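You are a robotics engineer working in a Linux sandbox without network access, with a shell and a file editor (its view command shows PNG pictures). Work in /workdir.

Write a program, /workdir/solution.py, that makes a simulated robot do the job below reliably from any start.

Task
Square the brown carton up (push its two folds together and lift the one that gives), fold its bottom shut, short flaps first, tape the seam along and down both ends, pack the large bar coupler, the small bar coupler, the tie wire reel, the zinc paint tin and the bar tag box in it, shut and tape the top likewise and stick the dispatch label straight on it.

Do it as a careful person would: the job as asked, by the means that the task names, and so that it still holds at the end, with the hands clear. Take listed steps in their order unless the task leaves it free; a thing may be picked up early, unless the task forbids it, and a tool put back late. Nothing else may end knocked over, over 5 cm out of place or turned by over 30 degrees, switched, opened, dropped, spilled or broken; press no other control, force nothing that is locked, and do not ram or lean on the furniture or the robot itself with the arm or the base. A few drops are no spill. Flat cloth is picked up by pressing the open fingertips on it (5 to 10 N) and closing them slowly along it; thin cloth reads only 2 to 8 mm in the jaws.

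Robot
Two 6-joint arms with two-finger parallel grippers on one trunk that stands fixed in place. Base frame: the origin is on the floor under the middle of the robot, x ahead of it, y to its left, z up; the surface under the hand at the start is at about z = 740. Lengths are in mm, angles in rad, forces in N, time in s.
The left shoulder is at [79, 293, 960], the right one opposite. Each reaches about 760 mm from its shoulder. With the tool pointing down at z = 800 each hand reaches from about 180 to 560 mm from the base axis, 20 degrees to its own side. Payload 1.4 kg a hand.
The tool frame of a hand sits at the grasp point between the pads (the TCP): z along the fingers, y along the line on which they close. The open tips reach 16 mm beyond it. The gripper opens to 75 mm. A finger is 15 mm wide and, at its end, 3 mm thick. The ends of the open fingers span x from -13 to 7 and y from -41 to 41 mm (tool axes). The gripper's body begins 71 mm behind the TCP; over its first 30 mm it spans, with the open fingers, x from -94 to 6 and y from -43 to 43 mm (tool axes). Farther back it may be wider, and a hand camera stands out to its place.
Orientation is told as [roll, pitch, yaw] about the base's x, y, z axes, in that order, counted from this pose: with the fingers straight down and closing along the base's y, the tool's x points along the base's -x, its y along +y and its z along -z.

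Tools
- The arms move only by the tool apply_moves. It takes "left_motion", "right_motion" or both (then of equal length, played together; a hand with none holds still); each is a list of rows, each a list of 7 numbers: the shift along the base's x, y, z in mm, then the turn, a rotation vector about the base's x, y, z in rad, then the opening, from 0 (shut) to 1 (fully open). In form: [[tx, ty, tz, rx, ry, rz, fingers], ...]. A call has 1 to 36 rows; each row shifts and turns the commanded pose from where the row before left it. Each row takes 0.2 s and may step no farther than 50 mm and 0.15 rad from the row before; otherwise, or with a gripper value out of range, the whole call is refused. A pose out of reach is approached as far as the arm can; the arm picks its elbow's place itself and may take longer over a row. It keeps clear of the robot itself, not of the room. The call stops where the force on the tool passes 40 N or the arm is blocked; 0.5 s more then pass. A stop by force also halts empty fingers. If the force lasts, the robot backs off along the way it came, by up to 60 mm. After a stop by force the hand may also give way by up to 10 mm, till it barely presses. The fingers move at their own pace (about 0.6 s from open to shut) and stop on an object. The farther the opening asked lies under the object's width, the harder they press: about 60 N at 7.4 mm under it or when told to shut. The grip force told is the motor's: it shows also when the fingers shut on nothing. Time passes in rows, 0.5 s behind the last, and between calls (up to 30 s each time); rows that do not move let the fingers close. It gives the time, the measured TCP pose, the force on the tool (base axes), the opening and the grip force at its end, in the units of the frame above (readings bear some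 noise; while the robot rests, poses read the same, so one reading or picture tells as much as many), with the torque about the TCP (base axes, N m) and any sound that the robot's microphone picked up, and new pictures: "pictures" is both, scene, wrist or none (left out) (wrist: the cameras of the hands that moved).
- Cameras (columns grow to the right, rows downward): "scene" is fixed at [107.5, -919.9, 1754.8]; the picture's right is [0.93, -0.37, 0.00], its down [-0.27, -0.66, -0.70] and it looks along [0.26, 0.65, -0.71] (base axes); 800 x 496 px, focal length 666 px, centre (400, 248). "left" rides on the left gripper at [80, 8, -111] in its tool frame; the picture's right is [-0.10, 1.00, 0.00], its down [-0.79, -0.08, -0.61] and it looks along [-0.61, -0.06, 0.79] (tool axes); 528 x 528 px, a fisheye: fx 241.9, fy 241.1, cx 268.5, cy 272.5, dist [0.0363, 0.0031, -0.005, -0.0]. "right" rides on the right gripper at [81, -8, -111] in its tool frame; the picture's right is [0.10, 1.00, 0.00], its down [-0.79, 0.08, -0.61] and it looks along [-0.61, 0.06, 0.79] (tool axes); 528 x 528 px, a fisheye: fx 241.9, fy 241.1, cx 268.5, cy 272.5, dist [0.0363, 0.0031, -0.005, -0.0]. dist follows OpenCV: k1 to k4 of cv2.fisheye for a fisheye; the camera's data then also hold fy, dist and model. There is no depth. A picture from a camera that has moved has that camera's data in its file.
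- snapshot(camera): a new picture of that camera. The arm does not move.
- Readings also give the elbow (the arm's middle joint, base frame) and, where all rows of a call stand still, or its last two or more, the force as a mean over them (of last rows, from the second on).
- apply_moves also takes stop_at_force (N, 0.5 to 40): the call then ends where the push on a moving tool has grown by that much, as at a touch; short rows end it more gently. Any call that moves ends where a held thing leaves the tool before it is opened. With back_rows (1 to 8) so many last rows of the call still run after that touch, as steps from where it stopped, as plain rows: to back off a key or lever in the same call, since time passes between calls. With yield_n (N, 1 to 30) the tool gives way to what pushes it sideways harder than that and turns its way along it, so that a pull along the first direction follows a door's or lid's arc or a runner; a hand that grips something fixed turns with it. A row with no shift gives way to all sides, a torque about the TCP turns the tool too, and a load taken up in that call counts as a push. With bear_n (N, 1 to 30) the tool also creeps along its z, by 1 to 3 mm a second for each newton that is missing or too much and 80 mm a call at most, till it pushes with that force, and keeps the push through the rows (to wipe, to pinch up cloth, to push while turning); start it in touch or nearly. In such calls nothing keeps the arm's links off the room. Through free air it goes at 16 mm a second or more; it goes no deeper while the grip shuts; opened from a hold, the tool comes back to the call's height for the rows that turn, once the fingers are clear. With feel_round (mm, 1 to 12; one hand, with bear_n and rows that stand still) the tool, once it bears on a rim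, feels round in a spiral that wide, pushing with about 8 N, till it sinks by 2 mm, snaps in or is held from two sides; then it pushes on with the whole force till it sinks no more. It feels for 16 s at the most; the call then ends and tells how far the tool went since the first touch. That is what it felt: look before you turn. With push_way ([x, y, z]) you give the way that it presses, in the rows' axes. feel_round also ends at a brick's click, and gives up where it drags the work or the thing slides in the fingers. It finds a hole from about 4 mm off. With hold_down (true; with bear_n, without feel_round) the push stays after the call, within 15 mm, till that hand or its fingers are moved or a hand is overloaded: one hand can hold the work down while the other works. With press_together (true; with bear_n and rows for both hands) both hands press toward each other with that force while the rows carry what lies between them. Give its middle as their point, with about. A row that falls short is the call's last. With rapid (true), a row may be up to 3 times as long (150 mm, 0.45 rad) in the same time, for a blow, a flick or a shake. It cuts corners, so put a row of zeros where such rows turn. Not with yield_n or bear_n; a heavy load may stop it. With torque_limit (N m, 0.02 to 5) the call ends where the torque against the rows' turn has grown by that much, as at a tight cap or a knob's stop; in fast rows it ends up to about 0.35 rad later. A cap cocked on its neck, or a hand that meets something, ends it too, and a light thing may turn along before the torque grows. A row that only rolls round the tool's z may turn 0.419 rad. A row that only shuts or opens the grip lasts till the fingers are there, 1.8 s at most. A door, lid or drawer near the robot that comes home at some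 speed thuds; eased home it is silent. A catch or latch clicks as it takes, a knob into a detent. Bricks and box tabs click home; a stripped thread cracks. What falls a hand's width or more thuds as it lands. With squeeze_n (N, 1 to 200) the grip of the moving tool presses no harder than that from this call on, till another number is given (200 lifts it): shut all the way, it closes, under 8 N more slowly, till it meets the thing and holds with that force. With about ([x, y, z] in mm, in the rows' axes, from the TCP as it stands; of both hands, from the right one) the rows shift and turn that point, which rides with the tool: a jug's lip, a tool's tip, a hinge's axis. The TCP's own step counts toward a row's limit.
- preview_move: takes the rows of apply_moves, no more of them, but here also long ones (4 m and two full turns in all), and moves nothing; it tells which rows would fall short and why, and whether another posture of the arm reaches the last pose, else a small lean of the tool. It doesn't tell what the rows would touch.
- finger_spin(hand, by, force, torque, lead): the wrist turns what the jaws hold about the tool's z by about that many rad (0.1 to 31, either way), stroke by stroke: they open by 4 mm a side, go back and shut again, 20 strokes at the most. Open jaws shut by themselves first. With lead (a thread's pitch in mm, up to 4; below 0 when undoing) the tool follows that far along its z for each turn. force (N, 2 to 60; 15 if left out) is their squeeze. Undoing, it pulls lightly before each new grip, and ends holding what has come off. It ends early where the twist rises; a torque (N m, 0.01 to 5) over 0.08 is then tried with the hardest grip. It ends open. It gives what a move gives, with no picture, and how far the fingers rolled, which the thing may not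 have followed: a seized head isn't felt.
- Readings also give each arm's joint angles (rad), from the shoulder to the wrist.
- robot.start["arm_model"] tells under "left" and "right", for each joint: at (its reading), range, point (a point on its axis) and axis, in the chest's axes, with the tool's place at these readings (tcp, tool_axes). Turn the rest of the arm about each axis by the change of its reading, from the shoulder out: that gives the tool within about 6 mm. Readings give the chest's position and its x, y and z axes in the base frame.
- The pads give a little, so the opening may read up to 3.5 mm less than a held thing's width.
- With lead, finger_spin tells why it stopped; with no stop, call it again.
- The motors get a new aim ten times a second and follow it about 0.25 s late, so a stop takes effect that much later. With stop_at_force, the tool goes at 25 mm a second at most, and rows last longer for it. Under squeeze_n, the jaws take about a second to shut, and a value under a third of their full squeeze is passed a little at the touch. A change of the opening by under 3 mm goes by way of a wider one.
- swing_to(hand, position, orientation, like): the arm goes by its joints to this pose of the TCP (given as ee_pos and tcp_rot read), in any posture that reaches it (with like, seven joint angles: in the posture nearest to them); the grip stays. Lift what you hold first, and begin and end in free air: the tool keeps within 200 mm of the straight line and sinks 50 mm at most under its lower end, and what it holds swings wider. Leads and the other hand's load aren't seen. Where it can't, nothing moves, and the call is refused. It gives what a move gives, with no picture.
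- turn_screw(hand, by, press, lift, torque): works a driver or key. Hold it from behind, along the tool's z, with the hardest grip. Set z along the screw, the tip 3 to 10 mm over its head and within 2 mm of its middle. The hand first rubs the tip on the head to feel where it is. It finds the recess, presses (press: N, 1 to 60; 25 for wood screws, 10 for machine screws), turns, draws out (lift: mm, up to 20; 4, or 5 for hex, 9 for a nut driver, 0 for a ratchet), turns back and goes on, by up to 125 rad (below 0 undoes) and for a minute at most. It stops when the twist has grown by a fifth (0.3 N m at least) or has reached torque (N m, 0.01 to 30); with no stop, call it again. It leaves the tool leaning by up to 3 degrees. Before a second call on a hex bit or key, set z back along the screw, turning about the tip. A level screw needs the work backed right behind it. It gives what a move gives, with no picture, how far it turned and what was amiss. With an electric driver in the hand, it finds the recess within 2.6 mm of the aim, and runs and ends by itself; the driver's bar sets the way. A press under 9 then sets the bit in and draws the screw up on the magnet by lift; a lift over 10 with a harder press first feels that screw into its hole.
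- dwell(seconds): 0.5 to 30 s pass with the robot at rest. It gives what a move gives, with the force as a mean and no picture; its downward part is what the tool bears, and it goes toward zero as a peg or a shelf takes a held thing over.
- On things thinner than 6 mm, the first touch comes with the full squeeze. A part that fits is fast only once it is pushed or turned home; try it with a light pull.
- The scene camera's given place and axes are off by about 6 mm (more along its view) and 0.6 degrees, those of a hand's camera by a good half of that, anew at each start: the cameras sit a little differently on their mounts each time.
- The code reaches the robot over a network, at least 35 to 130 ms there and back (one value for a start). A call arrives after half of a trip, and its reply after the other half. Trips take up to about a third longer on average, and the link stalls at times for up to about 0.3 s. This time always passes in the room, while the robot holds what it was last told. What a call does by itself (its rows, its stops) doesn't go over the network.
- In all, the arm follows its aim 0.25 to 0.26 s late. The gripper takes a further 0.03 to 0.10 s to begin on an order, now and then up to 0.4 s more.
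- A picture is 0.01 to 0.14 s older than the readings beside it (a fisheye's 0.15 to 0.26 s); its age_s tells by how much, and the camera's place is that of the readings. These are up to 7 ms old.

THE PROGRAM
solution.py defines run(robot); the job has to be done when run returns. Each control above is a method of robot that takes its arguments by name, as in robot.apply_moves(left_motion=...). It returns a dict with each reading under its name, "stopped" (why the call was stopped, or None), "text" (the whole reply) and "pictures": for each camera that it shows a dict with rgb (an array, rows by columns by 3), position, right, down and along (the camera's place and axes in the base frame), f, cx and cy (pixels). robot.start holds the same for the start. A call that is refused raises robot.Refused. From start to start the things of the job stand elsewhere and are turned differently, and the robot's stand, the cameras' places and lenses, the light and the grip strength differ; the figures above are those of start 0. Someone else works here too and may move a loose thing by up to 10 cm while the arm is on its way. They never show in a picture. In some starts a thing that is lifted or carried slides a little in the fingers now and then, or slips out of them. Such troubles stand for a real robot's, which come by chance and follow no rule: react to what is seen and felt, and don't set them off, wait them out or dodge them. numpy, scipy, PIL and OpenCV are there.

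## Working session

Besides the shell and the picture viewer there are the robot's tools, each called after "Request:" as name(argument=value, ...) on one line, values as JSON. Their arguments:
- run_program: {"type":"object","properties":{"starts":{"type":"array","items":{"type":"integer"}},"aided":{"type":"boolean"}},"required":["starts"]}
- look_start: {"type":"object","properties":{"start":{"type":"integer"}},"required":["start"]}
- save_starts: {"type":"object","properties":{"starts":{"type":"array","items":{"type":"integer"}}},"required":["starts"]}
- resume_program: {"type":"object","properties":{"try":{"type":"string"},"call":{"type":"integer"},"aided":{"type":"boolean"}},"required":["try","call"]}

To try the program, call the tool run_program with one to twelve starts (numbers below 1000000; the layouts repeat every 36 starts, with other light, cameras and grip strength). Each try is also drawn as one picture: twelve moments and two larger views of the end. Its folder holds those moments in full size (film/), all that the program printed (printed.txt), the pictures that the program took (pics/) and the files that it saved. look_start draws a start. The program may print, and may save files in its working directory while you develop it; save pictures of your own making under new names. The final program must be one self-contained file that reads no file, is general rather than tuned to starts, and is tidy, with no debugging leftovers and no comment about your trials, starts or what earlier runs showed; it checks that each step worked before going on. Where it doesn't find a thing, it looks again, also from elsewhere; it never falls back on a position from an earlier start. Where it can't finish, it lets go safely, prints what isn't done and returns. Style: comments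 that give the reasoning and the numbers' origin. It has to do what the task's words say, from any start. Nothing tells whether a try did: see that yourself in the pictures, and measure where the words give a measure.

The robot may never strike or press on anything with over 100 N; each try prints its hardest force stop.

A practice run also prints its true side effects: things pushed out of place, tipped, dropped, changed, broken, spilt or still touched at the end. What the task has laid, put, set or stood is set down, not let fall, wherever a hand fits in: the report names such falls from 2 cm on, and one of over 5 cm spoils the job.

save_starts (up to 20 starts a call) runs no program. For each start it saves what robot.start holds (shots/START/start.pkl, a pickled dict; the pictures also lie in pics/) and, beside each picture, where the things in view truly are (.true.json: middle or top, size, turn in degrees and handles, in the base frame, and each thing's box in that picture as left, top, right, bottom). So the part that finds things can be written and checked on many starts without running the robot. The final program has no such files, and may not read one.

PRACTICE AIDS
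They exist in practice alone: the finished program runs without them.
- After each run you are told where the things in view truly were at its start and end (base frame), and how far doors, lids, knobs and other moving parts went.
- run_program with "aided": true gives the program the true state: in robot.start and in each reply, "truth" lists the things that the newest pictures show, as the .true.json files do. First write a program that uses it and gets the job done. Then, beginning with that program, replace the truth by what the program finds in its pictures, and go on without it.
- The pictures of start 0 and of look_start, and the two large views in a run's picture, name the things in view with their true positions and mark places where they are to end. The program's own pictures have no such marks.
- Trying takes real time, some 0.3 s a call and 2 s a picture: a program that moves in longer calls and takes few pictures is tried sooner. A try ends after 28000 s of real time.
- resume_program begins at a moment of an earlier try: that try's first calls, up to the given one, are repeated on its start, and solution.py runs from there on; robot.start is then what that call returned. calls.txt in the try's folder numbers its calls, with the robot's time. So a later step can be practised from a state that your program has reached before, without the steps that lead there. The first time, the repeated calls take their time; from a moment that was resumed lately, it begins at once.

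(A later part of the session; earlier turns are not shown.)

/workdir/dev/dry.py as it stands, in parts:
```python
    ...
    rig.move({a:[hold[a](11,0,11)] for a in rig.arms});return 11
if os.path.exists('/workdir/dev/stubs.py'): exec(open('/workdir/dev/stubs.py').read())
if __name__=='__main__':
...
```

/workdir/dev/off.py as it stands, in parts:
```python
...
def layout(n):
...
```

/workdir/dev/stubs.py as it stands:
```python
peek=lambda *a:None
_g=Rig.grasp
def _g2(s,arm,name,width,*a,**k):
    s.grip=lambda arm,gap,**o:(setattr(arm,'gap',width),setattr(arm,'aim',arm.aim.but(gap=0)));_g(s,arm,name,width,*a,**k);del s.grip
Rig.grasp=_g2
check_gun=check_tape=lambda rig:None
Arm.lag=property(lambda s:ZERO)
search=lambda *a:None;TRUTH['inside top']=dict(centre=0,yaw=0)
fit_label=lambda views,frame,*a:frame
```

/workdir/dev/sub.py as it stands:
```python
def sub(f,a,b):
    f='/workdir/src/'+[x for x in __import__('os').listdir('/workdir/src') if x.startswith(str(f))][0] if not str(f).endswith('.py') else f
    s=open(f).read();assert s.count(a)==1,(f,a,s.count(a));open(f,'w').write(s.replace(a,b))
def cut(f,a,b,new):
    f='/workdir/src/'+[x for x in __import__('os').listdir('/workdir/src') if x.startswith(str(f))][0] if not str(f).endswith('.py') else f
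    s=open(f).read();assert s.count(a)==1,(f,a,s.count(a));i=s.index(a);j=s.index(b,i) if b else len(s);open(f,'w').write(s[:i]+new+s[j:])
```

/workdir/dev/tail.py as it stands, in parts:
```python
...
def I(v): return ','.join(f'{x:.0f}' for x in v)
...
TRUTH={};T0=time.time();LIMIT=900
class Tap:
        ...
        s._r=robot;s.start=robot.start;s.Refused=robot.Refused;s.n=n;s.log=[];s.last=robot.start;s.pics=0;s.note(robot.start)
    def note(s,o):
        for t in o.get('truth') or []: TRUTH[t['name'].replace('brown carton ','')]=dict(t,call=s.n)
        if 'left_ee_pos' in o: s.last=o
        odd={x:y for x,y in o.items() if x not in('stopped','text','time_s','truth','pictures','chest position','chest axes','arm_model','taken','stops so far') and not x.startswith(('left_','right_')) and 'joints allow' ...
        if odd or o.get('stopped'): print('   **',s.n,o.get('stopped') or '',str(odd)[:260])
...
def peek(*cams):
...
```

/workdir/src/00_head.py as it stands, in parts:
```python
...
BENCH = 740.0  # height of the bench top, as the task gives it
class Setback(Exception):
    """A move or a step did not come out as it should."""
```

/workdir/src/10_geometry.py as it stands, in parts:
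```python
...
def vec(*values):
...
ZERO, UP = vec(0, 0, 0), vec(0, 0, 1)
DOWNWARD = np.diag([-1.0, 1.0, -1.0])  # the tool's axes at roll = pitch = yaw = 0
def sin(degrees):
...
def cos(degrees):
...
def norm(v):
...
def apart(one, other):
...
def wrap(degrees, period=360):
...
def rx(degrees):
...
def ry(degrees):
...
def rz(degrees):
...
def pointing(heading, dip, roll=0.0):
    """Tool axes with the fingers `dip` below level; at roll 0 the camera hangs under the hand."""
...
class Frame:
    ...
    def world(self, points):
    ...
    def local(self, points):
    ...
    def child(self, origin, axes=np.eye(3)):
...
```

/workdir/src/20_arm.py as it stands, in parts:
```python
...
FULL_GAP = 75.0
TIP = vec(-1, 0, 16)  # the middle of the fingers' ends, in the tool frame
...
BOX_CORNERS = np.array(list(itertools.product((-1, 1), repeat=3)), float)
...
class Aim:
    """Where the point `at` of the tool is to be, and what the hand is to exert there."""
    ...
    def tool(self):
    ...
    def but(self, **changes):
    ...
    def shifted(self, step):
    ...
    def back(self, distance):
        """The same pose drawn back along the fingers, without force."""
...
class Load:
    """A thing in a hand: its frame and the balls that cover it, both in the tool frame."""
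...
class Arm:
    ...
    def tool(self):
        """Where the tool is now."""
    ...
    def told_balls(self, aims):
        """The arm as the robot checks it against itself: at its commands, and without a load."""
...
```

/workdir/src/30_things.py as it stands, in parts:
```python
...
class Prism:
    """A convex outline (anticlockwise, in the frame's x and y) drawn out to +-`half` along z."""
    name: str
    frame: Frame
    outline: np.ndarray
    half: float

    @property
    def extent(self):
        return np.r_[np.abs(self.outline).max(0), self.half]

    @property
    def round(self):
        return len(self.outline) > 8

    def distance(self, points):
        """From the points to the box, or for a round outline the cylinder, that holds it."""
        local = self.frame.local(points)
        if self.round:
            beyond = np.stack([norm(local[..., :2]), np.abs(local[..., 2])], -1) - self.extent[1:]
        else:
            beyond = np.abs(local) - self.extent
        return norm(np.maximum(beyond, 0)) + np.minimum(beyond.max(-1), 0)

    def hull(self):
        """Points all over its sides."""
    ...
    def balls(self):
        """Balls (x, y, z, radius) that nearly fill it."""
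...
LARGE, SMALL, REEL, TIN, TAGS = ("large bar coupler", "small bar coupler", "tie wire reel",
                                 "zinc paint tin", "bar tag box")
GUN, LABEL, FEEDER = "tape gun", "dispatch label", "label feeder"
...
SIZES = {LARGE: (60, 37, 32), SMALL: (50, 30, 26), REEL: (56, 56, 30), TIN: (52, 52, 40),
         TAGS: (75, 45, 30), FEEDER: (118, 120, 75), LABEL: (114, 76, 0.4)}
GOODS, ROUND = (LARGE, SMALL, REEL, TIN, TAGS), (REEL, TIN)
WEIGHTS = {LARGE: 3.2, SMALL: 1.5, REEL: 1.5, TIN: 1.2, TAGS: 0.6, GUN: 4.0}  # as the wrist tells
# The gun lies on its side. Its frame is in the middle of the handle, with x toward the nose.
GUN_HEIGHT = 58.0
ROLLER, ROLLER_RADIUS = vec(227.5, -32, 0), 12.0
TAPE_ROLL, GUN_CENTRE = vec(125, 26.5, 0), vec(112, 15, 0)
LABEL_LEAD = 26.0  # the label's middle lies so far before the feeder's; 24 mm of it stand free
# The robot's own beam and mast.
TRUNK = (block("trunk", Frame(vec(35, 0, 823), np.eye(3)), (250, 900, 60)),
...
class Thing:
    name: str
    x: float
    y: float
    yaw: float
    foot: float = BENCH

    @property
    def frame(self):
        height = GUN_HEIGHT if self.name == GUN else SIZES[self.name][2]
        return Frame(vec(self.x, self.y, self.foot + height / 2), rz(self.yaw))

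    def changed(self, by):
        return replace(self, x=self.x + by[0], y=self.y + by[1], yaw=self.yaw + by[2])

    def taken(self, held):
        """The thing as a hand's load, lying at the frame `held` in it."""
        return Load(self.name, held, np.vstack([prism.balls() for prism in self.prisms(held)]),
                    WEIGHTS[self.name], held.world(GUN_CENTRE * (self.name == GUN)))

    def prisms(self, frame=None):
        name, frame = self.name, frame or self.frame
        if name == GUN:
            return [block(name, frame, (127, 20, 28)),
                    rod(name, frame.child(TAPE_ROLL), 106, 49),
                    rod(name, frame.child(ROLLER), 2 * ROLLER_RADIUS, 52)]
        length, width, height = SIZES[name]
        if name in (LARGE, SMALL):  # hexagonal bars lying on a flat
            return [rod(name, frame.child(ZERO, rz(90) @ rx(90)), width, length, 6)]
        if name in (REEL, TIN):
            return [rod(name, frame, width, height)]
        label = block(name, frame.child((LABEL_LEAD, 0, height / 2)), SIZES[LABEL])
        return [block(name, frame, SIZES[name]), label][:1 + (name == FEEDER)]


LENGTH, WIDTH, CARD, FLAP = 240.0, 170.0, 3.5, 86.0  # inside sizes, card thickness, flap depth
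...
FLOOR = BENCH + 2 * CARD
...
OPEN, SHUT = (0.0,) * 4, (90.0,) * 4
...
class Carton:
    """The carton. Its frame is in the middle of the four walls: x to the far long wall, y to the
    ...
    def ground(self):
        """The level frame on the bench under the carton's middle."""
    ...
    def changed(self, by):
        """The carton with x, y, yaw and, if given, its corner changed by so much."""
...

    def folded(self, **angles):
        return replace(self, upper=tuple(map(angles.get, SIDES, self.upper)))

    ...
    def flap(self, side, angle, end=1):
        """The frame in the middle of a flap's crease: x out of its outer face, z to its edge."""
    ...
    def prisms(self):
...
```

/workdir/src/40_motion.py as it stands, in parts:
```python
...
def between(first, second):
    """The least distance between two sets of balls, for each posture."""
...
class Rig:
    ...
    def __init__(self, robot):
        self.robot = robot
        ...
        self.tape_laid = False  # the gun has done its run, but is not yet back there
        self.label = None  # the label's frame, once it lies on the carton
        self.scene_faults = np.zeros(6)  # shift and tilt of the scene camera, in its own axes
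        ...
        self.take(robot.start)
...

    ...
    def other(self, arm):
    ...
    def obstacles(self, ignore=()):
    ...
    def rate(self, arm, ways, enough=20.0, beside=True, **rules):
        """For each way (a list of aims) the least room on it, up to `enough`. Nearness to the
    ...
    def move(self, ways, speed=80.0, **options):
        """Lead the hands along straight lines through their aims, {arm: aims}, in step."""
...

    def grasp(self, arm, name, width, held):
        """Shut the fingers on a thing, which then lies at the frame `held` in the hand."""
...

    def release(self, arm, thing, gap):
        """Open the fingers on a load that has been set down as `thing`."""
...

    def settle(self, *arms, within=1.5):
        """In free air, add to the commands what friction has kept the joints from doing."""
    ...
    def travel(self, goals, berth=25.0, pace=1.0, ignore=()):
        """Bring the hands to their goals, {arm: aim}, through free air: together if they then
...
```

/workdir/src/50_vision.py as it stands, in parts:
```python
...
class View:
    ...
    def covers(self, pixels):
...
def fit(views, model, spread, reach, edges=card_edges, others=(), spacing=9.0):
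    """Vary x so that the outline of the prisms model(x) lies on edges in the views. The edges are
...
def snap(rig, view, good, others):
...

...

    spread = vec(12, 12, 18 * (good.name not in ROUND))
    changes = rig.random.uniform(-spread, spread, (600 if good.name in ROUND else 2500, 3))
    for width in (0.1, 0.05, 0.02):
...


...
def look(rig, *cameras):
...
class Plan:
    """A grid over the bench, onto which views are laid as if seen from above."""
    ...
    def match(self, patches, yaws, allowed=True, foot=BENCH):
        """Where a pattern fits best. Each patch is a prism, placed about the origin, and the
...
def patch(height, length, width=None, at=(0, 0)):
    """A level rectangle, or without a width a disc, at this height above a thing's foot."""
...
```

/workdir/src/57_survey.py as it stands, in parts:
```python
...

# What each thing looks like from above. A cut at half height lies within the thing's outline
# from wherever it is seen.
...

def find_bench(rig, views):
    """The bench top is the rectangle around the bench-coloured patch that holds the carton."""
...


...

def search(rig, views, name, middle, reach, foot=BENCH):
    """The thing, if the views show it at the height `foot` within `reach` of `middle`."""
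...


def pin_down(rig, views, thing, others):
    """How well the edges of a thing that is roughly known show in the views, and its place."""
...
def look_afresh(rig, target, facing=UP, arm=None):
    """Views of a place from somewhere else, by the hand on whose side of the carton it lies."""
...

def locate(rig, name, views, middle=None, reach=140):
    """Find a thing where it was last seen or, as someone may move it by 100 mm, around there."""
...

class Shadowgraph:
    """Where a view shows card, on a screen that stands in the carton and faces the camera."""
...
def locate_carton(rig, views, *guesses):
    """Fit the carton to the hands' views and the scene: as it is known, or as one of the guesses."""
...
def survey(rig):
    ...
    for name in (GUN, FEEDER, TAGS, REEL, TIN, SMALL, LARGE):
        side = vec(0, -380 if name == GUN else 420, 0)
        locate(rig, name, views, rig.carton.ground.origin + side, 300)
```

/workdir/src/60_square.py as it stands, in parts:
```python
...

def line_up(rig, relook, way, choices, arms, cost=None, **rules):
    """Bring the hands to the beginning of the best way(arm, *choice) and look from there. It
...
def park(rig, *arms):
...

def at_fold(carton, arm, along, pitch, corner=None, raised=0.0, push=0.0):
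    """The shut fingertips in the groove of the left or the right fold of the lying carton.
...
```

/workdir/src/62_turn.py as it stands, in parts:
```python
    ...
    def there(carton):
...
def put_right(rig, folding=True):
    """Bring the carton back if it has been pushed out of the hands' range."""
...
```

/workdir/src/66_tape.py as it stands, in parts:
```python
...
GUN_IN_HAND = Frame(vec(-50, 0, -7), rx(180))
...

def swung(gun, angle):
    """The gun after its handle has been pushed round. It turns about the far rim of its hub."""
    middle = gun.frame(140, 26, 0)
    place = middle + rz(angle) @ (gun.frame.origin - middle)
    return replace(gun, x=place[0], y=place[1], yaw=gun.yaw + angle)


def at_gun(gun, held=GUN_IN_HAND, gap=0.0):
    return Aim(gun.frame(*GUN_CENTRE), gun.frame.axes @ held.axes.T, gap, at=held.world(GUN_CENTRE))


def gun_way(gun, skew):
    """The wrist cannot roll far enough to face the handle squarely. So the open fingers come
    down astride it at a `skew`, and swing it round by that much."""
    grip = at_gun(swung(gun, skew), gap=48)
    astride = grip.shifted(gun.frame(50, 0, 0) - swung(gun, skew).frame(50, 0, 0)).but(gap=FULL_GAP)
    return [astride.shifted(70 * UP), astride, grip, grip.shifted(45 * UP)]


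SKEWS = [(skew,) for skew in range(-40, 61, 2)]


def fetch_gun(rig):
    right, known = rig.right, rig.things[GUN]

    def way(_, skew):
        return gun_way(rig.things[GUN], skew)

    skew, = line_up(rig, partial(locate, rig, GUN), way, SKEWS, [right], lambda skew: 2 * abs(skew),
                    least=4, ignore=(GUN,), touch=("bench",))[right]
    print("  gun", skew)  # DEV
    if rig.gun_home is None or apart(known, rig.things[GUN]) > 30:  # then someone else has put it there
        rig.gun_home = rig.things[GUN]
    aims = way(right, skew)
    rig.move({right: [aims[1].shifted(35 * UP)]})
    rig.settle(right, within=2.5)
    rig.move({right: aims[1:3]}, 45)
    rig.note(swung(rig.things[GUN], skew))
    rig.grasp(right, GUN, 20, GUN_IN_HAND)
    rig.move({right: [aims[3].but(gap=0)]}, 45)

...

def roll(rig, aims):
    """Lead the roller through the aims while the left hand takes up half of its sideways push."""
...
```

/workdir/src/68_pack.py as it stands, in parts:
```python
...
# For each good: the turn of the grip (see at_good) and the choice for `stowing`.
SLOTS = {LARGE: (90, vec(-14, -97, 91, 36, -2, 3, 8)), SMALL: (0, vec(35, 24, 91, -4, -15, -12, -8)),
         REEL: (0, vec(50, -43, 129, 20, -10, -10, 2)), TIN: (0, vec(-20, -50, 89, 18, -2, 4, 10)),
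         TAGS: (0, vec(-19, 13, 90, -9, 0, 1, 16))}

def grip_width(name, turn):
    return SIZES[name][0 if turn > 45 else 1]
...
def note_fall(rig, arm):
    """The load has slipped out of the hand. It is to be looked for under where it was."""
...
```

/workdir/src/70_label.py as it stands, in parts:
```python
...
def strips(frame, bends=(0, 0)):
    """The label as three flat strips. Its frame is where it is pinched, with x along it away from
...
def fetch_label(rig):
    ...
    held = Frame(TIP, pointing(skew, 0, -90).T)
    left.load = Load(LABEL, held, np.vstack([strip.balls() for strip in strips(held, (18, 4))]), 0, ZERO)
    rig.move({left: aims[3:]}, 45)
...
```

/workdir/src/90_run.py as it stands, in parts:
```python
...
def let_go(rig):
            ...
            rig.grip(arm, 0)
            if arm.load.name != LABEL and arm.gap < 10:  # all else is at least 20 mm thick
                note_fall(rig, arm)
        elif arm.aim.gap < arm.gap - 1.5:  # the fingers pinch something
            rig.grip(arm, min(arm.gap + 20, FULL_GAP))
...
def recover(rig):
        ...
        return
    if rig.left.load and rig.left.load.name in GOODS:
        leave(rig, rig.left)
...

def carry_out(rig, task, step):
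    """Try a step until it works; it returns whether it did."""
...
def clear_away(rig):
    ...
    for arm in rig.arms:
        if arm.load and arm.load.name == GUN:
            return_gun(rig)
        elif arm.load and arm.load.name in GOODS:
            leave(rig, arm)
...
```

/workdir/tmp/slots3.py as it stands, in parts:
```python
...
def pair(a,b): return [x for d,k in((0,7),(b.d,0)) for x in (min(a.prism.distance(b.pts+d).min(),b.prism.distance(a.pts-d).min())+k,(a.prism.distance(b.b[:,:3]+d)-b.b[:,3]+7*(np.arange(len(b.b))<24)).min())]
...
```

```bash
cd /workdir; cat > tmp/e.py <<'EOF'
exec(open('/workdir/dev/sub.py').read())
# things
sub(20,'''    name: str
    frame: Frame
    balls: np.ndarray
    weight: float
    centre: np.ndarray
''','''    thing: object
    frame: Frame
    balls: np.ndarray
    weight: float
    centre: np.ndarray
''')
sub(30,'''TAGS: (75, 45, 30), FEEDER''','''TAGS: (75, 45, 30), GUN: (127, 20, 58), FEEDER''')
sub(30,'''GUN_HEIGHT = 58.0
''','')
sub(30,'''# The gun lies on its side. Its frame is in the middle of the handle, with x toward the nose.
''','''# The gun's length, width and frame are those of its handle, with x toward the nose.
''')
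sub(30,'''# The robot's own beam''','''# All things lie flat at first. One that slips out of the fingers may come to lie otherwise.
FLAT, ON_SIDE, ON_END, ON_BACK = range(4)
LIES = np.eye(3), rx(90), rz(90) @ ry(-90) @ rx(180), rx(180)
# The robot's own beam''')
cut(30,'''    foot: float = BENCH

''','''    def changed(self, by):
        return replace(self, x=self.x + by[0], y=self.y + by[1], yaw=self.yaw + by[2])''','''    foot: float = BENCH
    lie: int = FLAT

    @property
    def size(self):
        return np.abs(LIES[self.lie]) @ SIZES[self.name]

    @property
    def round(self):
        """Whether it looks the same from all sides."""
        return self.name in (REEL, TIN) and self.lie == FLAT

    @property
    def frame(self):
        return Frame(vec(self.x, self.y, self.foot + self.size[2] / 2), rz(self.yaw))

''')
sub(30,'GOODS, ROUND = (LARGE, SMALL, REEL, TIN, TAGS), (REEL, TIN)','GOODS = LARGE, SMALL, REEL, TIN, TAGS')
sub(30,'return Load(self.name, held,','return Load(self, held,')
sub(30,'held.world(GUN_CENTRE * (self.name == GUN)))','held.world(LIES[self.lie] @ GUN_CENTRE * (self.name == GUN)))')
sub(30,'name, frame = self.name, frame or self.frame','name, frame = self.name, (frame or self.frame).child(ZERO, LIES[self.lie])')
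sub(20,'''    @property
    def lag(self):''','''    def holds(self, *names):
        return self.load is not None and self.load.thing.name in names

    @property
    def lag(self):''')
cut(40,'''    @property
    def packed(self):''','    def note(','''    @property
    def loose(self):
        return [thing for name, thing in self.things.items() if name in GOODS and thing.foot < FLOOR]

    @property
    def packed(self):
        return [thing for name, thing in self.things.items() if name in GOODS and thing.foot >= FLOOR]

''')
sub(40,'''        self.label = None''','''        self.fallen = []  # the names of things that have slipped and are yet to be found
        self.label = None''')
sub(50,'18 * (good.name not in ROUND)','18 * (not good.round)')
sub(50,'600 if good.name in ROUND else','600 if good.round else')
# search
cut(57,'# What each thing looks like','def find_bench','''MATERIALS = {LARGE: ("steel",), SMALL: ("brass",), TAGS: ("yellow",), TIN: ("steel", "green"),
             REEL: ("blue", "white"), FEEDER: ("black", "white"), GUN: ("red",)}


def pattern(thing):
    """What a thing looks like from above. A cut at half height lies within its outline from
    wherever it is seen."""
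    name, (length, width, height) = thing.name, thing.size
    level = partial(patch, length=length, width=None if thing.round else max(width, 24))
    patches = [(level(height / 2), *MATERIALS[name])]
    if name == GUN:
        patches.append((patch(height / 2, 108, at=LIES[thing.lie] @ TAPE_ROLL), "tape", "red"))
    elif name == FEEDER:
        patches += [(level(10), "black"), (patch(height, *SIZES[LABEL][:2], (LABEL_LEAD, 0)), "white")]
    elif name == TIN:
        patches += [(level(5), "green"), (level(height), "steel")][:1 + thing.round]
    elif name == REEL:
        patches = [(level(height), "blue"), (level(height), *MATERIALS[name])]
    return patches


''')
cut(57,'def search(','def pin_down','''def search(rig, views, known, reach):
    """How surely the views show a thing within `reach` of where it was known (over 0 means that
    they do), and where."""
    name, middle, patches = known.name, known.frame.origin[:2], pattern(known)
    others = [prism for thing in rig.things.values() if thing.name != name
              for prism in thing.prisms()]
    corners = rig.bench.frame.world(BOX_CORNERS * rig.bench.extent)[:, :2]
    span = reach + max(norm(p.frame.origin[:2]) + norm(p.extent[:2]) for p, *_ in patches)
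    low, high = np.clip([middle - span, middle + span], corners.min(0), corners.max(0))
    plan = Plan(views, low - 30, high + 30, 3 if name in GOODS else 5,
                [prism for prism in others if prism.distance(vec(*middle, BENCH)) < span + 150])
    points = np.dstack([plan.xy, np.full(plan.xy.shape[:2], BENCH + 10)])
    overhang = 20 if name == GUN else -10  # the gun's handle may stand out over the bench's edge
    allowed = ((rig.bench.distance(points) < overhang) & (norm(plan.xy - middle) < reach)
               & (rig.carton.covers(points) == (known.foot >= FLOOR)))
    for board in rig.fixtures:  # its pictures are not the things
        allowed &= (np.abs(board.frame.local(points)[..., :2] - (200, 0)) > (240, 230)).any(-1)
    yaws = {GUN: range(-180, 180, 4), FEEDER: range(90, 270, 5)}.get(
        name, known.yaw + np.arange(-90, 90, 6))
    score, x, y, yaw = plan.match(patches, [known.yaw] if known.round else yaws, allowed, known.foot)
    print(f"  search {name} {known.lie} {known.foot:.0f} {score:.2f}", I([x, y]), end="")  # DEV
    guesses = [replace(known, x=x, y=y, yaw=yaw)] * (score > 0.22)
    if name in GOODS and known == rig.things.get(name):  # steel shows little colour
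        guesses.append(known)
    merit, thing = max((pin_down(rig, views, guess, others) for guess in guesses),
                       key=lambda pair: pair[0], default=(0, known))
    print(f" -> {merit:.2f}", I([thing.x, thing.y, thing.yaw]), "true", I(TRUTH.get(name, {}).get("centre", ())))  # DEV
    return merit - (0.55 if name == GUN else 0.64), thing


''')
cut(57,'def locate(rig','class Shadowgraph','''def locate(rig, name, views, reach=140, *guesses):
    """Find a thing where it was last seen or, as someone may move it by 100 mm, around there."""
    guesses = guesses or [rig.things[name]]
    for more in (0, 0, 100, 300, 600):
        merit, thing = max((search(rig, views, guess, reach + more) for guess in guesses),
                           key=lambda pair: pair[0])
        if merit > 0:
            return rig.note(thing)
        views = look_afresh(rig, guesses[0].frame.origin)
    raise Setback(f"the {name} is not to be seen")


def find_fallen(rig, name):
    """A thing that has slipped may lie any way up, and if it is a good, in the carton, too."""
    known = rig.things[name]
    lies = {GUN: [ON_BACK], REEL: [ON_SIDE], TIN: [ON_SIDE], TAGS: [ON_SIDE, ON_END]}.get(name, [ON_END])
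    feet, views = [BENCH], look(rig, "scene", "left", "right")
    if name in GOODS and rig.carton.lower == SHUT and apart(known, rig.carton) < 220:
        feet.append(FLOOR)
        views += look_afresh(rig, rig.carton.ground(0, 0, 20), UP, rig.right)[:1]
    for reach in (300, 40):  # roughly at first, then from close by
        views += look_afresh(rig, known.frame.origin)[:1]
        known = locate(rig, name, views, reach,
                       *[replace(known, foot=foot, lie=lie) for foot in feet for lie in (FLAT, *lies)])


''')
sub(57,'''        side = vec(0, -380 if name == GUN else 420, 0)
        locate(rig, name, views, rig.carton.ground.origin + side, 300)
''','''        aside = -380 if name == GUN else 420
        locate(rig, name, views, 300, Thing(name, rig.carton.x, rig.carton.y + aside, 0))
''')
sub(30,'''    def folded(self''','''    def covers(self, points):
        return (np.abs(self.ground.local(points)[..., :2]) < (WIDTH / 2, LENGTH / 2)).all(-1)

    def folded(self''')
sub(70,'Load(LABEL, held, np.vstack([strip.balls() for strip in strips(held, (18, 4))]), 0, ZERO)','''Load(Thing(LABEL, 0, 0, 0), held,
                     np.vstack([strip.balls() for strip in strips(held, (18, 4))]), 0, ZERO)''')
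# run
sub(90,'''            if arm.load.name != LABEL and arm.gap < 10:  # all else is at least 20 mm thick
                note_fall(rig, arm)
''','''            if not arm.holds(LABEL) and arm.gap < 10:  # all else is at least 20 mm thick
                x, y, _ = arm.tool.world(arm.load.centre)
                rig.fallen.append(rig.note(replace(arm.load.thing, x=x, y=y, foot=BENCH)).name)
                arm.load = None
''')
cut(90,'    if rig.left.load and rig.left.load.name in GOODS','def carry_out','''    if rig.left.holds(*GOODS):
        leave(rig, rig.left)
    park(rig, *[arm for arm in rig.arms if not arm.load])
    locate_carton(rig, look(rig, "left", "right"), *rig.maybe)
    while rig.fallen:
        find_fallen(rig, rig.fallen[-1])
        rig.fallen.pop()


''')
sub(90,'arm.load and arm.load.name == GUN','arm.holds(GUN)')
sub(90,'arm.load and arm.load.name in GOODS','arm.holds(*GOODS)')
# gun
cut(66,'def swung(','def roll(','''def swung(gun, angle):
    """The gun after its handle has been pushed round. It turns about the far rim of its hub."""
    middle = gun.frame.world(LIES[gun.lie] @ vec(140, 26, 0))
    place = middle + rz(angle) @ (gun.frame.origin - middle)
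    return replace(gun, x=place[0], y=place[1], yaw=gun.yaw + angle)


def at_gun(gun, held=GUN_IN_HAND, gap=48.0):
    return Aim(gun.frame(*GUN_CENTRE), gun.frame.axes @ held.axes.T, gap, at=held.world(GUN_CENTRE))


def gun_way(gun, skew):
    """The wrist cannot roll far enough to face the handle squarely. So the open fingers come
    down astride it at a `skew`, and swing it round by that much."""
    grip = at_gun(swung(gun, skew))
    astride = grip.shifted(gun.frame(50, 0, 0) - swung(gun, skew).frame(50, 0, 0)).but(gap=FULL_GAP)
    return [astride.shifted(70 * UP), astride.shifted(35 * UP), astride, grip, grip.shifted(45 * UP)]


SKEWS = [(skew,) for skew in range(-40, 61, 2)]
AT_GUN = {"ignore": (GUN,), "touch": ("bench",)}


def handy(rig, gun):
    """Whether the right hand can take the gun there in the grip for taping."""
    return rig.rate(rig.right, [gun_way(gun, *skew) for skew in SKEWS], beside=False, **AT_GUN).max() > 7


def handy_places(rig, gun):
    """Places to the right of the carton where the gun can be taken without a skew."""
    places = [replace(gun, x=x, y=y, yaw=yaw) for x in range(180, 520, 30)
              for y in range(-720, -300, 30) for yaw in (-120, -90, 45, 60, 75, 90)]
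    points = np.array([np.vstack([prism.hull()[::5] for prism in place.prisms()]) for place in places])
    room = np.min([shape.distance(points).min(1) for shape in rig.obstacles((GUN,))], 0)
    places = [place for place in itertools.compress(places, room > 25)
              if rig.bench.distance(place.frame.world(vec((-40, 0, 0), (200, 0, 0)))).max() < -15]
    if not places:
        raise Setback("there is no place to lay the gun")
    room = rig.rate(rig.right, [gun_way(place, 0) for place in places], beside=False, **AT_GUN)
    merits = room - [apart(gun, place) / 40 + abs(wrap(gun.yaw - place.yaw)) / 30 for place in places]
    return [places[i] for i in np.argsort(-merits)[:40]]


def move_gun(rig, places):
    """Take the gun by its handle at whatever slant the hand can, and lay it at one of the places."""
    right = rig.right

    def held(spin, pitch):
        axes = rz(spin) @ ry(pitch) @ rx(180)
        # Spun round, the fingers have their broad side toward the roll, and must keep further off.
        return Frame(-vec(50 - spin / 12 - abs(pitch) / 5, 0, 0) @ axes - vec(0, 0, 5), axes.T)

    def way(_, grip, place):
        return [at_gun(gun, held(*grip)).shifted(z * UP)
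                for gun in (rig.things[GUN], place) for z in (60, 35, 0)]

    grips = itertools.product((0, 180), range(-50, 51, 10))
    grip, place = line_up(rig, partial(locate, rig, GUN), way, list(itertools.product(grips, places)),
                          [right], lambda grip, place: (abs(grip[1]) + places.index(place)) / 8,
                          **AT_GUN)[right]
    print("  move gun", grip, I([place.x, place.y, place.yaw]))  # DEV
    aims = way(right, grip, place)
    take(rig, right, GUN, SIZES[GUN][1], held(*grip), aims[1:3], aims[1])
    rig.travel({right: aims[4].but(gap=0)}, pace=0.5)
    put(rig, right, place, aims[4:], aims[3:4])


def fetch_gun(rig):
    right = rig.right

    def way(_, skew):
        return gun_way(rig.things[GUN], skew)

    if not handy(rig, rig.things[GUN]):
        move_gun(rig, handy_places(rig, rig.things[GUN]))
    skew, = line_up(rig, partial(locate, rig, GUN), way, SKEWS, [right], lambda skew: 2 * abs(skew),
                    least=4, **AT_GUN)[right]
    print("  gun", skew)  # DEV
    aims = way(right, skew)
    take(rig, right, GUN, SIZES[GUN][1], GUN_IN_HAND, aims[1:-1], aims[-1])


def turn_gun_over(rig):
    """The gun has been picked up from its back. Above the goods, the left hand takes the end of
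    the handle, and rolls it over while the right hand lets go."""
    left, right = rig.arms
    gun, place = replace(right.load.thing, lie=FLAT), vec(400, 170, 1010)
    grip = Aim(place, pointing(25, 0, -25), at=GUN_IN_HAND(50, 0, 0))
    ends = [Aim(place, pointing(-65, 65, roll), at=vec(-3, 0, 90)) for roll in (-90, 0, 90)]
    rig.travel({right: grip, left: ends[0].back(70).but(gap=50)}, pace=0.6)
    rig.settle(left, right)
    rig.move({left: [ends[0].but(gap=50)]}, 45)
    hand_on(rig, right, gun, Frame(vec(-3, 0, 40), ry(-90)))
    rig.move({left: ends[:1], right: [grip.back(60).but(gap=50)]}, 45)
    rig.move({left: ends[1:]})
    rig.settle(left, right)
    peek("right", "left")  # DEV
    rig.move({right: [grip.but(gap=50)]}, 45)
    hand_on(rig, left, gun, GUN_IN_HAND)
    rig.move({right: [grip], left: [ends[-1].back(70).but(gap=50)]}, 45)


def hand_on(rig, giver, gun, held):
    taker = rig.other(giver)
    rig.grasp(taker, gun, SIZES[GUN][1], held)
    giver.load = None
    rig.move({giver: [giver.aim], taker: [taker.aim]})  # the weight passes over
    rig.grip(giver, 50)


def check_gun(rig):
    """See by its roll of tape how the gun lies in the hand: it may slide or tilt on the pads."""
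    right, load = rig.right, rig.right.load

    def slid(x):
        return Frame(vec(x[0], 0, x[1]), ry(x[2])).child(load.frame.origin, load.frame.axes)
    result = fit(look(rig, "right"),
                 lambda x: load.thing.prisms(right.tool.child(slid(x).origin, slid(x).axes))[1:2],
                 (8, 4, 3), 14, spacing=6)
    print("  in hand", result.x, result.support)  # DEV
    if result.support < 0.5:
        return_gun(rig)
        raise Setback("the gun has turned in the fingers")
    right.load = replace(load, frame=slid(result.x))


def lay_gun(rig, place):
    """Lay the gun down from the grip for taping, and with the open fingers swing it into place."""
    right = rig.right
    skew, = rig.best(right, partial(gun_way, place), SKEWS, lambda skew: 2 * abs(skew), **AT_GUN)
    above, _, astride, grip, lifted = gun_way(place, skew)
    laid = at_gun(swung(place, skew), right.load.frame)
    play = np.clip(skew, -10, 10) * place.frame.axes[:, 1]  # of the handle between the fingers
    rig.travel({right: lifted.but(gap=0)}, pace=0.6)
    put(rig, right, place, [lifted, laid], [grip, astride.shifted(play).but(gap=grip.gap), astride, above])


def return_gun(rig):
    right, home = rig.right, rig.gun_home
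    if not right.load and rig.things[GUN].lie != FLAT:
        fetch_gun(rig)
    if right.load:
        if right.load.thing.lie != FLAT:
            turn_gun_over(rig)
        lay_gun(rig, home if handy(rig, home) else handy_places(rig, home)[0])
    if rig.things[GUN] != home:
        move_gun(rig, [home])
    gun = locate(rig, GUN, look(rig, "right", "scene"))
    print("  gun back", I([apart(gun, home), gun.yaw - home.yaw]))  # DEV
    if apart(gun, home) > 38 or abs(wrap(gun.yaw - home.yaw)) > 22:
        raise Setback("the gun is not back in its place")


''')
sub(66,'''        fetch_gun(rig)
    rig.travel({right: taping_way''','''        fetch_gun(rig)
    if right.load.thing.lie != FLAT:
        turn_gun_over(rig)
    rig.travel({right: taping_way''')
cut(40,'    def grasp(','    def release(','''    def grasp(self, arm, thing, width, held):
        """Shut the fingers on a thing, which then lies at the frame `held` in the hand."""
        self.grip(arm, 0)
        print(f"  grasp {thing.name} {arm.gap:.1f} of {width:.0f}")  # DEV
        if not -6 < arm.gap - width < 5:  # the pads give by up to 3.5 mm
            raise Setback(f"the fingers have missed the {thing.name}")
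        self.things.pop(thing.name, None)
        arm.load = thing.taken(held)

''')
sub(57,'''rig.carton.y + aside, 0))
''','''rig.carton.y + aside, 0))
    rig.gun_home = rig.things[GUN]
''')
cut('/workdir/dev/stubs.py','def _g2','Rig.grasp=_g2','''def _g2(s,arm,thing,width,*a,**k):
    s.grip=lambda arm,gap,**o:(setattr(arm,'gap',width),setattr(arm,'aim',arm.aim.but(gap=0)));_g(s,arm,thing,width,*a,**k);del s.grip
''')
sub('/workdir/dev/stubs.py','search=lambda *a:None','search=lambda *a:(-1,None)')
# packing
cut(68,'def grip_width(',None,'''def grip_width(good, turn):
    return good.size[0 if turn > 45 else 1]


def at_good(good, turn, pitch, lean=0.0, play=20.0):
    """The open fingers around a good, their tips 5 mm above its foot. At a `turn` of 0 they close
    across it, at 90 on its ends. `pitch` tilts the hand alone, `lean` the good with it."""
    width, height = grip_width(good, turn), good.size[2]
    return Aim(vec(good.x, good.y, good.foot + (height * cos(lean) + width * abs(sin(lean))) / 2),
               rz(good.yaw + turn) @ rx(lean) @ ry(pitch) @ DOWNWARD, min(width + play, FULL_GAP),
               at=vec(-2.5, 0, TIP[2] - min(height / 2 - 5, 15) / cos(pitch)))


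def fetching_way(good, turn, pitch, spin=0.0):
    aim = at_good(good.changed((0, 0, spin)), turn, pitch)
    shaft = [(80, 0)] if good.foot < FLOOR else SHAFT[:-1]
    return [raised(aim, *each) for each in (*shaft, (good.size[2] + 3, 0), (0, 0))]


def raised(aim, z, tilt):
    return aim.shifted(z * UP).but(axes=ry(-tilt) @ aim.axes)


def spins(good):
    """The turns about the upright after which a good looks the same."""
    return [(spin,) for spin in range(0, 360, 15 if good.round else 180)]


def all_grips(good):
    both = good.name in (LARGE, SMALL) and good.lie == FLAT
    return itertools.product((0, 90) if both else (0,), range(-48, 37, 12))


def fetching_room(rig, arm, goods, grip, gone=()):
    """For each of these places of a good, the room that the hand has to take or leave it there."""
    ways = [fetching_way(good, *grip, *spin)[::2] for good in goods for spin in spins(good)]
    return rig.rate(arm, ways, ignore=(goods[0].name, "carton lower", *gone), touch=("bench",),
                    beside=False).reshape(len(goods), -1).max(1)


def best_room(rig, arm, good, gone=()):
    return max(fetching_room(rig, arm, [good], grip, gone)[0] for grip in all_grips(good))


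def fetch(rig, arm, name, grip):
    def way(_, spin):
        return fetching_way(rig.things[name], *grip, spin)

    park(rig, rig.other(arm))
    spin, = line_up(rig, partial(locate, rig, name), way, spins(rig.things[name]), [arm], least=-3,
                    ignore=(name, "carton lower"), touch=("bench",))[arm]
    good, aims = rig.things[name], way(arm, spin)
    held = Frame(aims[-1].at, aims[-1].axes.T @ rz(good.yaw + spin))
    take(rig, arm, name, grip_width(good, grip[0]), held, aims[1:], *aims[-3::-1])


def free_places(rig, good):
    """Places on the bench for a good, with room for the fingers around it."""
    points = np.array(list(itertools.product(range(180, 600, 20), range(-160, 500, 20), [BENCH + 15])))
    room = np.min([shape.distance(points) for shape in rig.obstacles((good.name,))], 0)
    return [replace(good, x=x, y=y, foot=BENCH)
            for x, y, _ in points[(room > 58) & (rig.bench.distance(points) < -50)]]


def leave(rig, arm):
    """Set the held good down on the bench, as near as there is room."""
    held = arm.load.frame

    def way(place):
        aim = Aim(place.frame.origin, place.frame.axes @ held.axes.T, min(arm.gap + 20, FULL_GAP),
                  at=held.origin)
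        return [aim.shifted(80 * UP), aim.shifted(35 * UP), aim]

    places = [(replace(place, yaw=yaw),) for place in free_places(rig, arm.load.thing)[::3]
              for yaw in range(0, 360, 30)]
    place, = rig.best(arm, way, places, lambda place: norm(place.frame.origin - arm.aim.point) / 20,
                      touch=("bench",))
    rig.travel({arm: way(place)[0].but(gap=0)}, pace=0.7)
    put(rig, arm, place, way(place), way(place)[:1])


def shift(rig, arm, places, merits):
    """Move a good to the best of the places that the hand can. It returns whether it could."""
    good, options = rig.things[places[0].name], []
    for grip in all_grips(good):
        here = fetching_room(rig, arm, [good], grip)[0]
        if here > 2:
            room = np.minimum(here, fetching_room(rig, arm, places, grip))
            scores = np.where(room > 2, room + merits - abs(grip[1]) / 12 - grip[0] / 45, -np.inf)
            options.append((scores.max(), scores.argmax(), grip))
    score, index, grip = max(options, default=(-np.inf, 0, 0))
    if score == -np.inf:
        return False
    print("  shift", good.name, grip, I([places[index].x, places[index].y, places[index].yaw, score]))  # DEV
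    fetch(rig, arm, good.name, grip)
    way = partial(fetching_way, places[index], *grip)
    aims = way(*rig.best(arm, way, spins(good), least=-5, touch=("bench",)))
    rig.travel({arm: aims[0].but(gap=0)}, pace=0.7)
    put(rig, arm, places[index], aims, aims[:1])
    return True


def make_room(rig, room, *wanted):
    """Put goods aside, away from the carton and from the `wanted` places of things, for as long as
    they keep room(goods taken as gone) below zero."""
    for _ in GOODS:
        if room(()) >= 0 or room([good.name for good in rig.loose]) < room(()) + 1:
            return
        zone = [prism for thing in (rig.carton, *wanted) for prism in thing.prisms()]

        def distance(good):
            return min(prism.distance(good.frame.origin) for prism in zone)

        good = max(rig.loose, key=lambda good: room((good.name,)) - distance(good) / 100)
        places = sorted((place for place in free_places(rig, good)
                         if place.y > 110 and distance(place) > 100), key=partial(apart, good))
        places = [place.changed((0, 0, turn)) for place in places[:60:2]
                  for turn in (0, -45, 45, 90)[:1 if good.round else 4]]
        if not (places and shift(rig, rig.left, places, vec(*[-apart(good, p) / 20 for p in places]))):
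            raise Setback(f"the {good.name} is in the way")


def stowing(carton, good, choice):
    """The good in its place, and the ways down and up again. It comes down a little beside its
    place, where there is more room, and goes the rest just above the floor."""
    x, y, z, heading, pitch, lean, *beside = choice
    turn, (x, y, _) = SLOTS[good.name][0] * (good.lie == FLAT), carton.ground(x, y, 0)
    good = replace(good, x=x, y=y, yaw=carton.yaw + heading - turn, foot=FLOOR + z)
    aim, step = at_good(good, turn, pitch, lean, play=8), carton.ground.axes @ vec(*beside, 0)
    shaft = [raised(aim.shifted(step), max(high - z, 45), tilt) for high, tilt in SHAFT]
    return (good, [*shaft, aim.shifted(step + 6 * UP), aim.shifted(4 * UP), aim],
            [aim.shifted(33 * UP), *shaft[::-1]])


def plan_stowing(rig, good):
    """Suit a good's slot to where the carton and the other goods are: the best of many random
    choices are kept, and new ones drawn around them. If a fallen good has taken the slot, this one
    goes on top of that."""
    carton, right = rig.carton, rig.right
    others = [shape for shape in rig.obstacles(("carton lower", "carton upper"))
              if shape.distance(carton.frame.origin) < 150]
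    rules = {"touch": ("bench",), "beside": False}

    def rooms(choices):
        goods, downs, ups = zip(*[stowing(carton, good, choice) for choice in choices])
        hulls = np.array([each.prisms()[0].hull() for each in goods])
        steps = np.array([down[-3].point - down[-1].point for down in downs])
        # Brushing something sideways does no harm, coming down on it does.
        return np.min([
            rig.rate(right, [down[:5] for down in downs], ignore=("carton lower", *GOODS), **rules),
            rig.rate(right, [[down[-3], down[-1], up[0]] for down, up in zip(downs, ups)],
                     ignore=("carton lower",), **rules) + 5,
            flap_room(carton, hulls) - 2,
            *[shape.distance(hulls).min(1) + 6 for shape in others],
            *[shape.distance(hulls + steps[:, None]).min(1) for shape in others]], 0)

    for level in sorted({0, *[each.foot + each.size[2] - FLOOR for each in rig.packed]}):
        slot = SLOTS[good.name][1] + np.r_[level * UP, [0] * 5]
        best = [(-np.inf, -np.inf, slot)]
        for width in (0, *np.geomspace(1.5, 0.2, 7)):
            choices = np.array([best[i % len(best)][2] for i in range(60 if width else 1)])
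            choices += rig.random.normal(0, width * vec(3, 3, 0, 7, 3, 3, 4, 4), choices.shape)
            room = rooms(choices)
            merits = (np.minimum(room, 8) + 0.3 * room
                      - np.abs(choices - slot) @ vec(0.4, 0.4, 0, 0.02, 0.1, 0.1, 0, 0))
            best = sorted(best + list(zip(merits, room, choices)), key=lambda each: -each[0])[:5]
        print("  stow", good.name, I(best[0][:2]), I(best[0][2]))  # DEV
        if best[0][1] > -4:
            return best[0][2]
    raise Setback(f"there is no room for the {good.name} in the carton")


def flap_room(carton, hulls):
    """How far goods keep from where the left flap swings."""
    return norm(carton.flap("left", 0).local(hulls)[..., ::2]).min(-1) - FLAP


def pass_on(rig, arm, name, grips):
    """Lay a good where the right hand can take it with one of the grips."""
    make_room(rig, lambda gone: best_room(rig, arm, rig.things[name], gone) - 2.5)
    spot = Thing(name, 360, 90, 0)  # the middle of what both hands reach from above
    for berth in (0, 75, 115):
        make_room(rig, lambda gone: min([apart(spot, good) - berth for good in rig.loose
                                         if good.name not in (name, *gone)] + [1]), spot)
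        good = rig.things[name]
        places = [replace(place, yaw=yaw)
                  for place in sorted(free_places(rig, good), key=partial(apart, spot))[:40]
                  for yaw in range(0, 180, 180 if good.round else 15)]
        for grip in grips:
            room = fetching_room(rig, rig.right, places, grip)
            some = np.argsort(-room.round(), kind="stable")[:min((room > 9).sum(), 20 if good.round else 120)]
            if len(some) and shift(rig, arm, [places[i] for i in some], room[some]):
                return
    raise Setback(f"the {name} cannot be passed to the right hand")


def take_up(rig, name):
    """Take a good into the right hand, in the grip that its slot calls for."""
    turn, pitch = SLOTS[name][0] * (rig.things[name].lie == FLAT), SLOTS[name][1][4]
    # Held by its ends, a coupler may be set down on the next of its six flats.
    grips = [(turn, pitch - 60), (turn, pitch)][turn == 0:]
    for _ in range(3):
        good = rig.things[name]
        room = [fetching_room(rig, rig.right, [good], grip)[0] for grip in grips]
        if max(room) > 4:
            break
        inside = good in rig.packed and best_room(rig, rig.right, good) > 2
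        pass_on(rig, rig.right if inside or good.y < -60 else rig.left, name, grips)
    fetch(rig, rig.right, name, grips[np.argmax(np.minimum(room, 10))])


def stays(rig, good):
    """A good that has fallen into the carton stays there, unless it is in the way and can be had."""
    return (apart(good, stowing(rig.carton, good, SLOTS[good.name][1])[0]) < 12
            or all(best_room(rig, arm, good) < 4 for arm in rig.arms))


def pack(rig, name):
    right = rig.right
    if not right.load:
        if rig.things[name] in rig.packed and (rig.attempt > 2 or stays(rig, rig.things[name])):
            return
        put_right(rig)
        take_up(rig, name)
    good = right.load.thing
    line_up(rig, partial(locate_carton, rig),
            lambda _: [stowing(rig.carton, good, SLOTS[name][1])[1][0].but(gap=0)], [()], [right])
    put(rig, right, *stowing(rig.carton, good, plan_stowing(rig, good)))
    # The hand has felt it arrive. Where the camera sees it, too, that tells its place better.
    merit, seen = search(rig, look(rig, "right"), rig.things[name], 15)
    if merit > 0.05:
        rig.note(seen)
''')
cut(68,'SLOTS = {','def grip_width','''SLOTS = {LARGE: (90, vec(-14, -97, 0, 91, 36, -2, 3, 8)),
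         SMALL: (0, vec(35, 24, 0, 91, -4, -15, -12, -8)),
         REEL: (0, vec(50, -43, 0, 129, 20, -10, -10, 2)),
         TIN: (0, vec(-20, -50, 0, 89, 18, -2, 4, 10)),
         TAGS: (0, vec(-19, 13, 0, 90, -9, 0, 1, 16))}
# Heights and tilts on the way in: high up, the wrist cannot bend far enough to point straight down.
SHAFT = (215, 20), (170, 10), (120, 0), (45, 0)


''')
sub(60,'''def at_fold(''','''def lower(rig, arm, way, *more):
    """Go down a way, with a halt to make sure of the aim before its last 20 mm."""
    low = [aim for aim in way if aim.point[2] < way[-1].point[2] + 20]
    rig.move({arm: way[:-len(low)]})
    rig.settle(arm, within=2)
    rig.move({arm: [*low, *more]}, 45)


def take(rig, arm, name, width, held, down, *up):
    """Come down around a thing, grasp it and lift it."""
    lower(rig, arm, down)
    if arm.lag[2] > 9:
        raise Setback(f"a finger has come down on the {name}")
    rig.grasp(arm, rig.things[name], width, held)
    rig.move({arm: [aim.but(gap=0) for aim in up]}, 60)


def put(rig, arm, thing, down, up):
    """Set the load down as `thing` by the way `down`, and leave it by the way `up`."""
    lower(rig, arm, [aim.but(gap=0) for aim in down], down[-1].but(gap=0, force=-2.5 * UP))
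    if arm.lag[2] > 12 + 10 * rig.attempt:
        raise Setback(f"the {thing.name} has come down on something")
    rig.release(arm, thing, down[-1].gap)
    rig.move({arm: up})


def at_fold(''')
EOF
python3 tmp/e.py && python3 - <<'EOF'
s=open('/workdir/src/60_square.py').read()
i=s.index('def line_up');j=s.index('def at_fold')
bar='# '+'-'*93+'\n'
open('/workdir/src/58_handle.py','w').write(bar+'# Handling things\n'+bar+'\n'+s[i:j].rstrip()+'\n')
open('/workdir/src/60_square.py','w').write(s[:i]+s[j:])
EOF
cat >> dev/tail.py <<'EOF'
def _ss(s,d):
    if 'name' in d: d=dict(d);d['thing']=Thing(d.pop('name'),0,0,0)
    s.__dict__.update(d)
Load.__setstate__=_ss
EOF
cat > tmp/t.py <<'EOF'
exec(open('/workdir/dev/off.py').read())
print(LIES[2].round(), Thing(LARGE,0,0,0,lie=2).size)
rig=layout(1);rig.note(Carton(440,-105,6,False,90,(90,90,45,45)));gun=rig.things.pop(GUN);rig.right.load=gun.taken(GUN_IN_HAND);rig.right.gap=20
C=list(itertools.product(range(300,481,30),range(80,240,30),(990,1010,1040),range(-100,-29,10),(55,60,65,70),(1,-1)))
def R(x,y,z,h,d,s): g=Aim(vec(x,y,z),pointing(h+90,0,d-90),at=GUN_IN_HAND(50,0,0));return [g,g.back(60)]
def L(x,y,z,h,d,s): e=[Aim(vec(x,y,z),pointing(h,d,r*s),at=vec(-3,0,90)) for r in (-90,0,90)];return [e[0].back(70),*e,e[2].back(70)]
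a=rig.rate(rig.right,[R(*c) for c in C],enough=50,beside=False);b=rig.rate(rig.left,[L(*c) for c in C],enough=50,beside=False)
o=np.argsort(-np.minimum(a,b)-0.8*np.array(C)[:,4])[:60:6]
for i in o:
    l=rig.left.told_balls(L(*C[i]));r=rig.right.told_balls(R(*C[i]))
    print(C[i],I([a[i],b[i]]),I(between(l,np.vstack(r))))
EOF
python3 tmp/t.py
```

```text
[[ 0.  1.  0.]
 [ 0. -0.  1.]
 [ 1.  0. -0.]] [37. 32. 60.]
(330, 170, 990, -30, 55, -1) 25,18 72,3,3,36,87
(360, 200, 990, -30, 60, 1) 13,10 82,34,-3,-2,67
(360, 170, 990, -40, 60, 1) 26,9 86,35,1,2,71
(390, 230, 990, -30, 55, 1) 22,12 82,34,-4,-3,65
(300, 140, 990, -30, 60, 1) 9,8 88,36,4,5,74
(360, 200, 1010, -30, 55, 1) 14,11 84,35,-1,-0,69
(390, 230, 1010, -30, 55, 1) 32,11 82,35,-5,-3,65
(330, 140, 1010, -30, 60, -1) 12,6 71,3,2,36,86
(360, 170, 1010, -40, 55, 1) 29,10 88,36,2,4,73
(330, 140, 990, -30, 60, -1) 6,14 72,4,3,35,87
```

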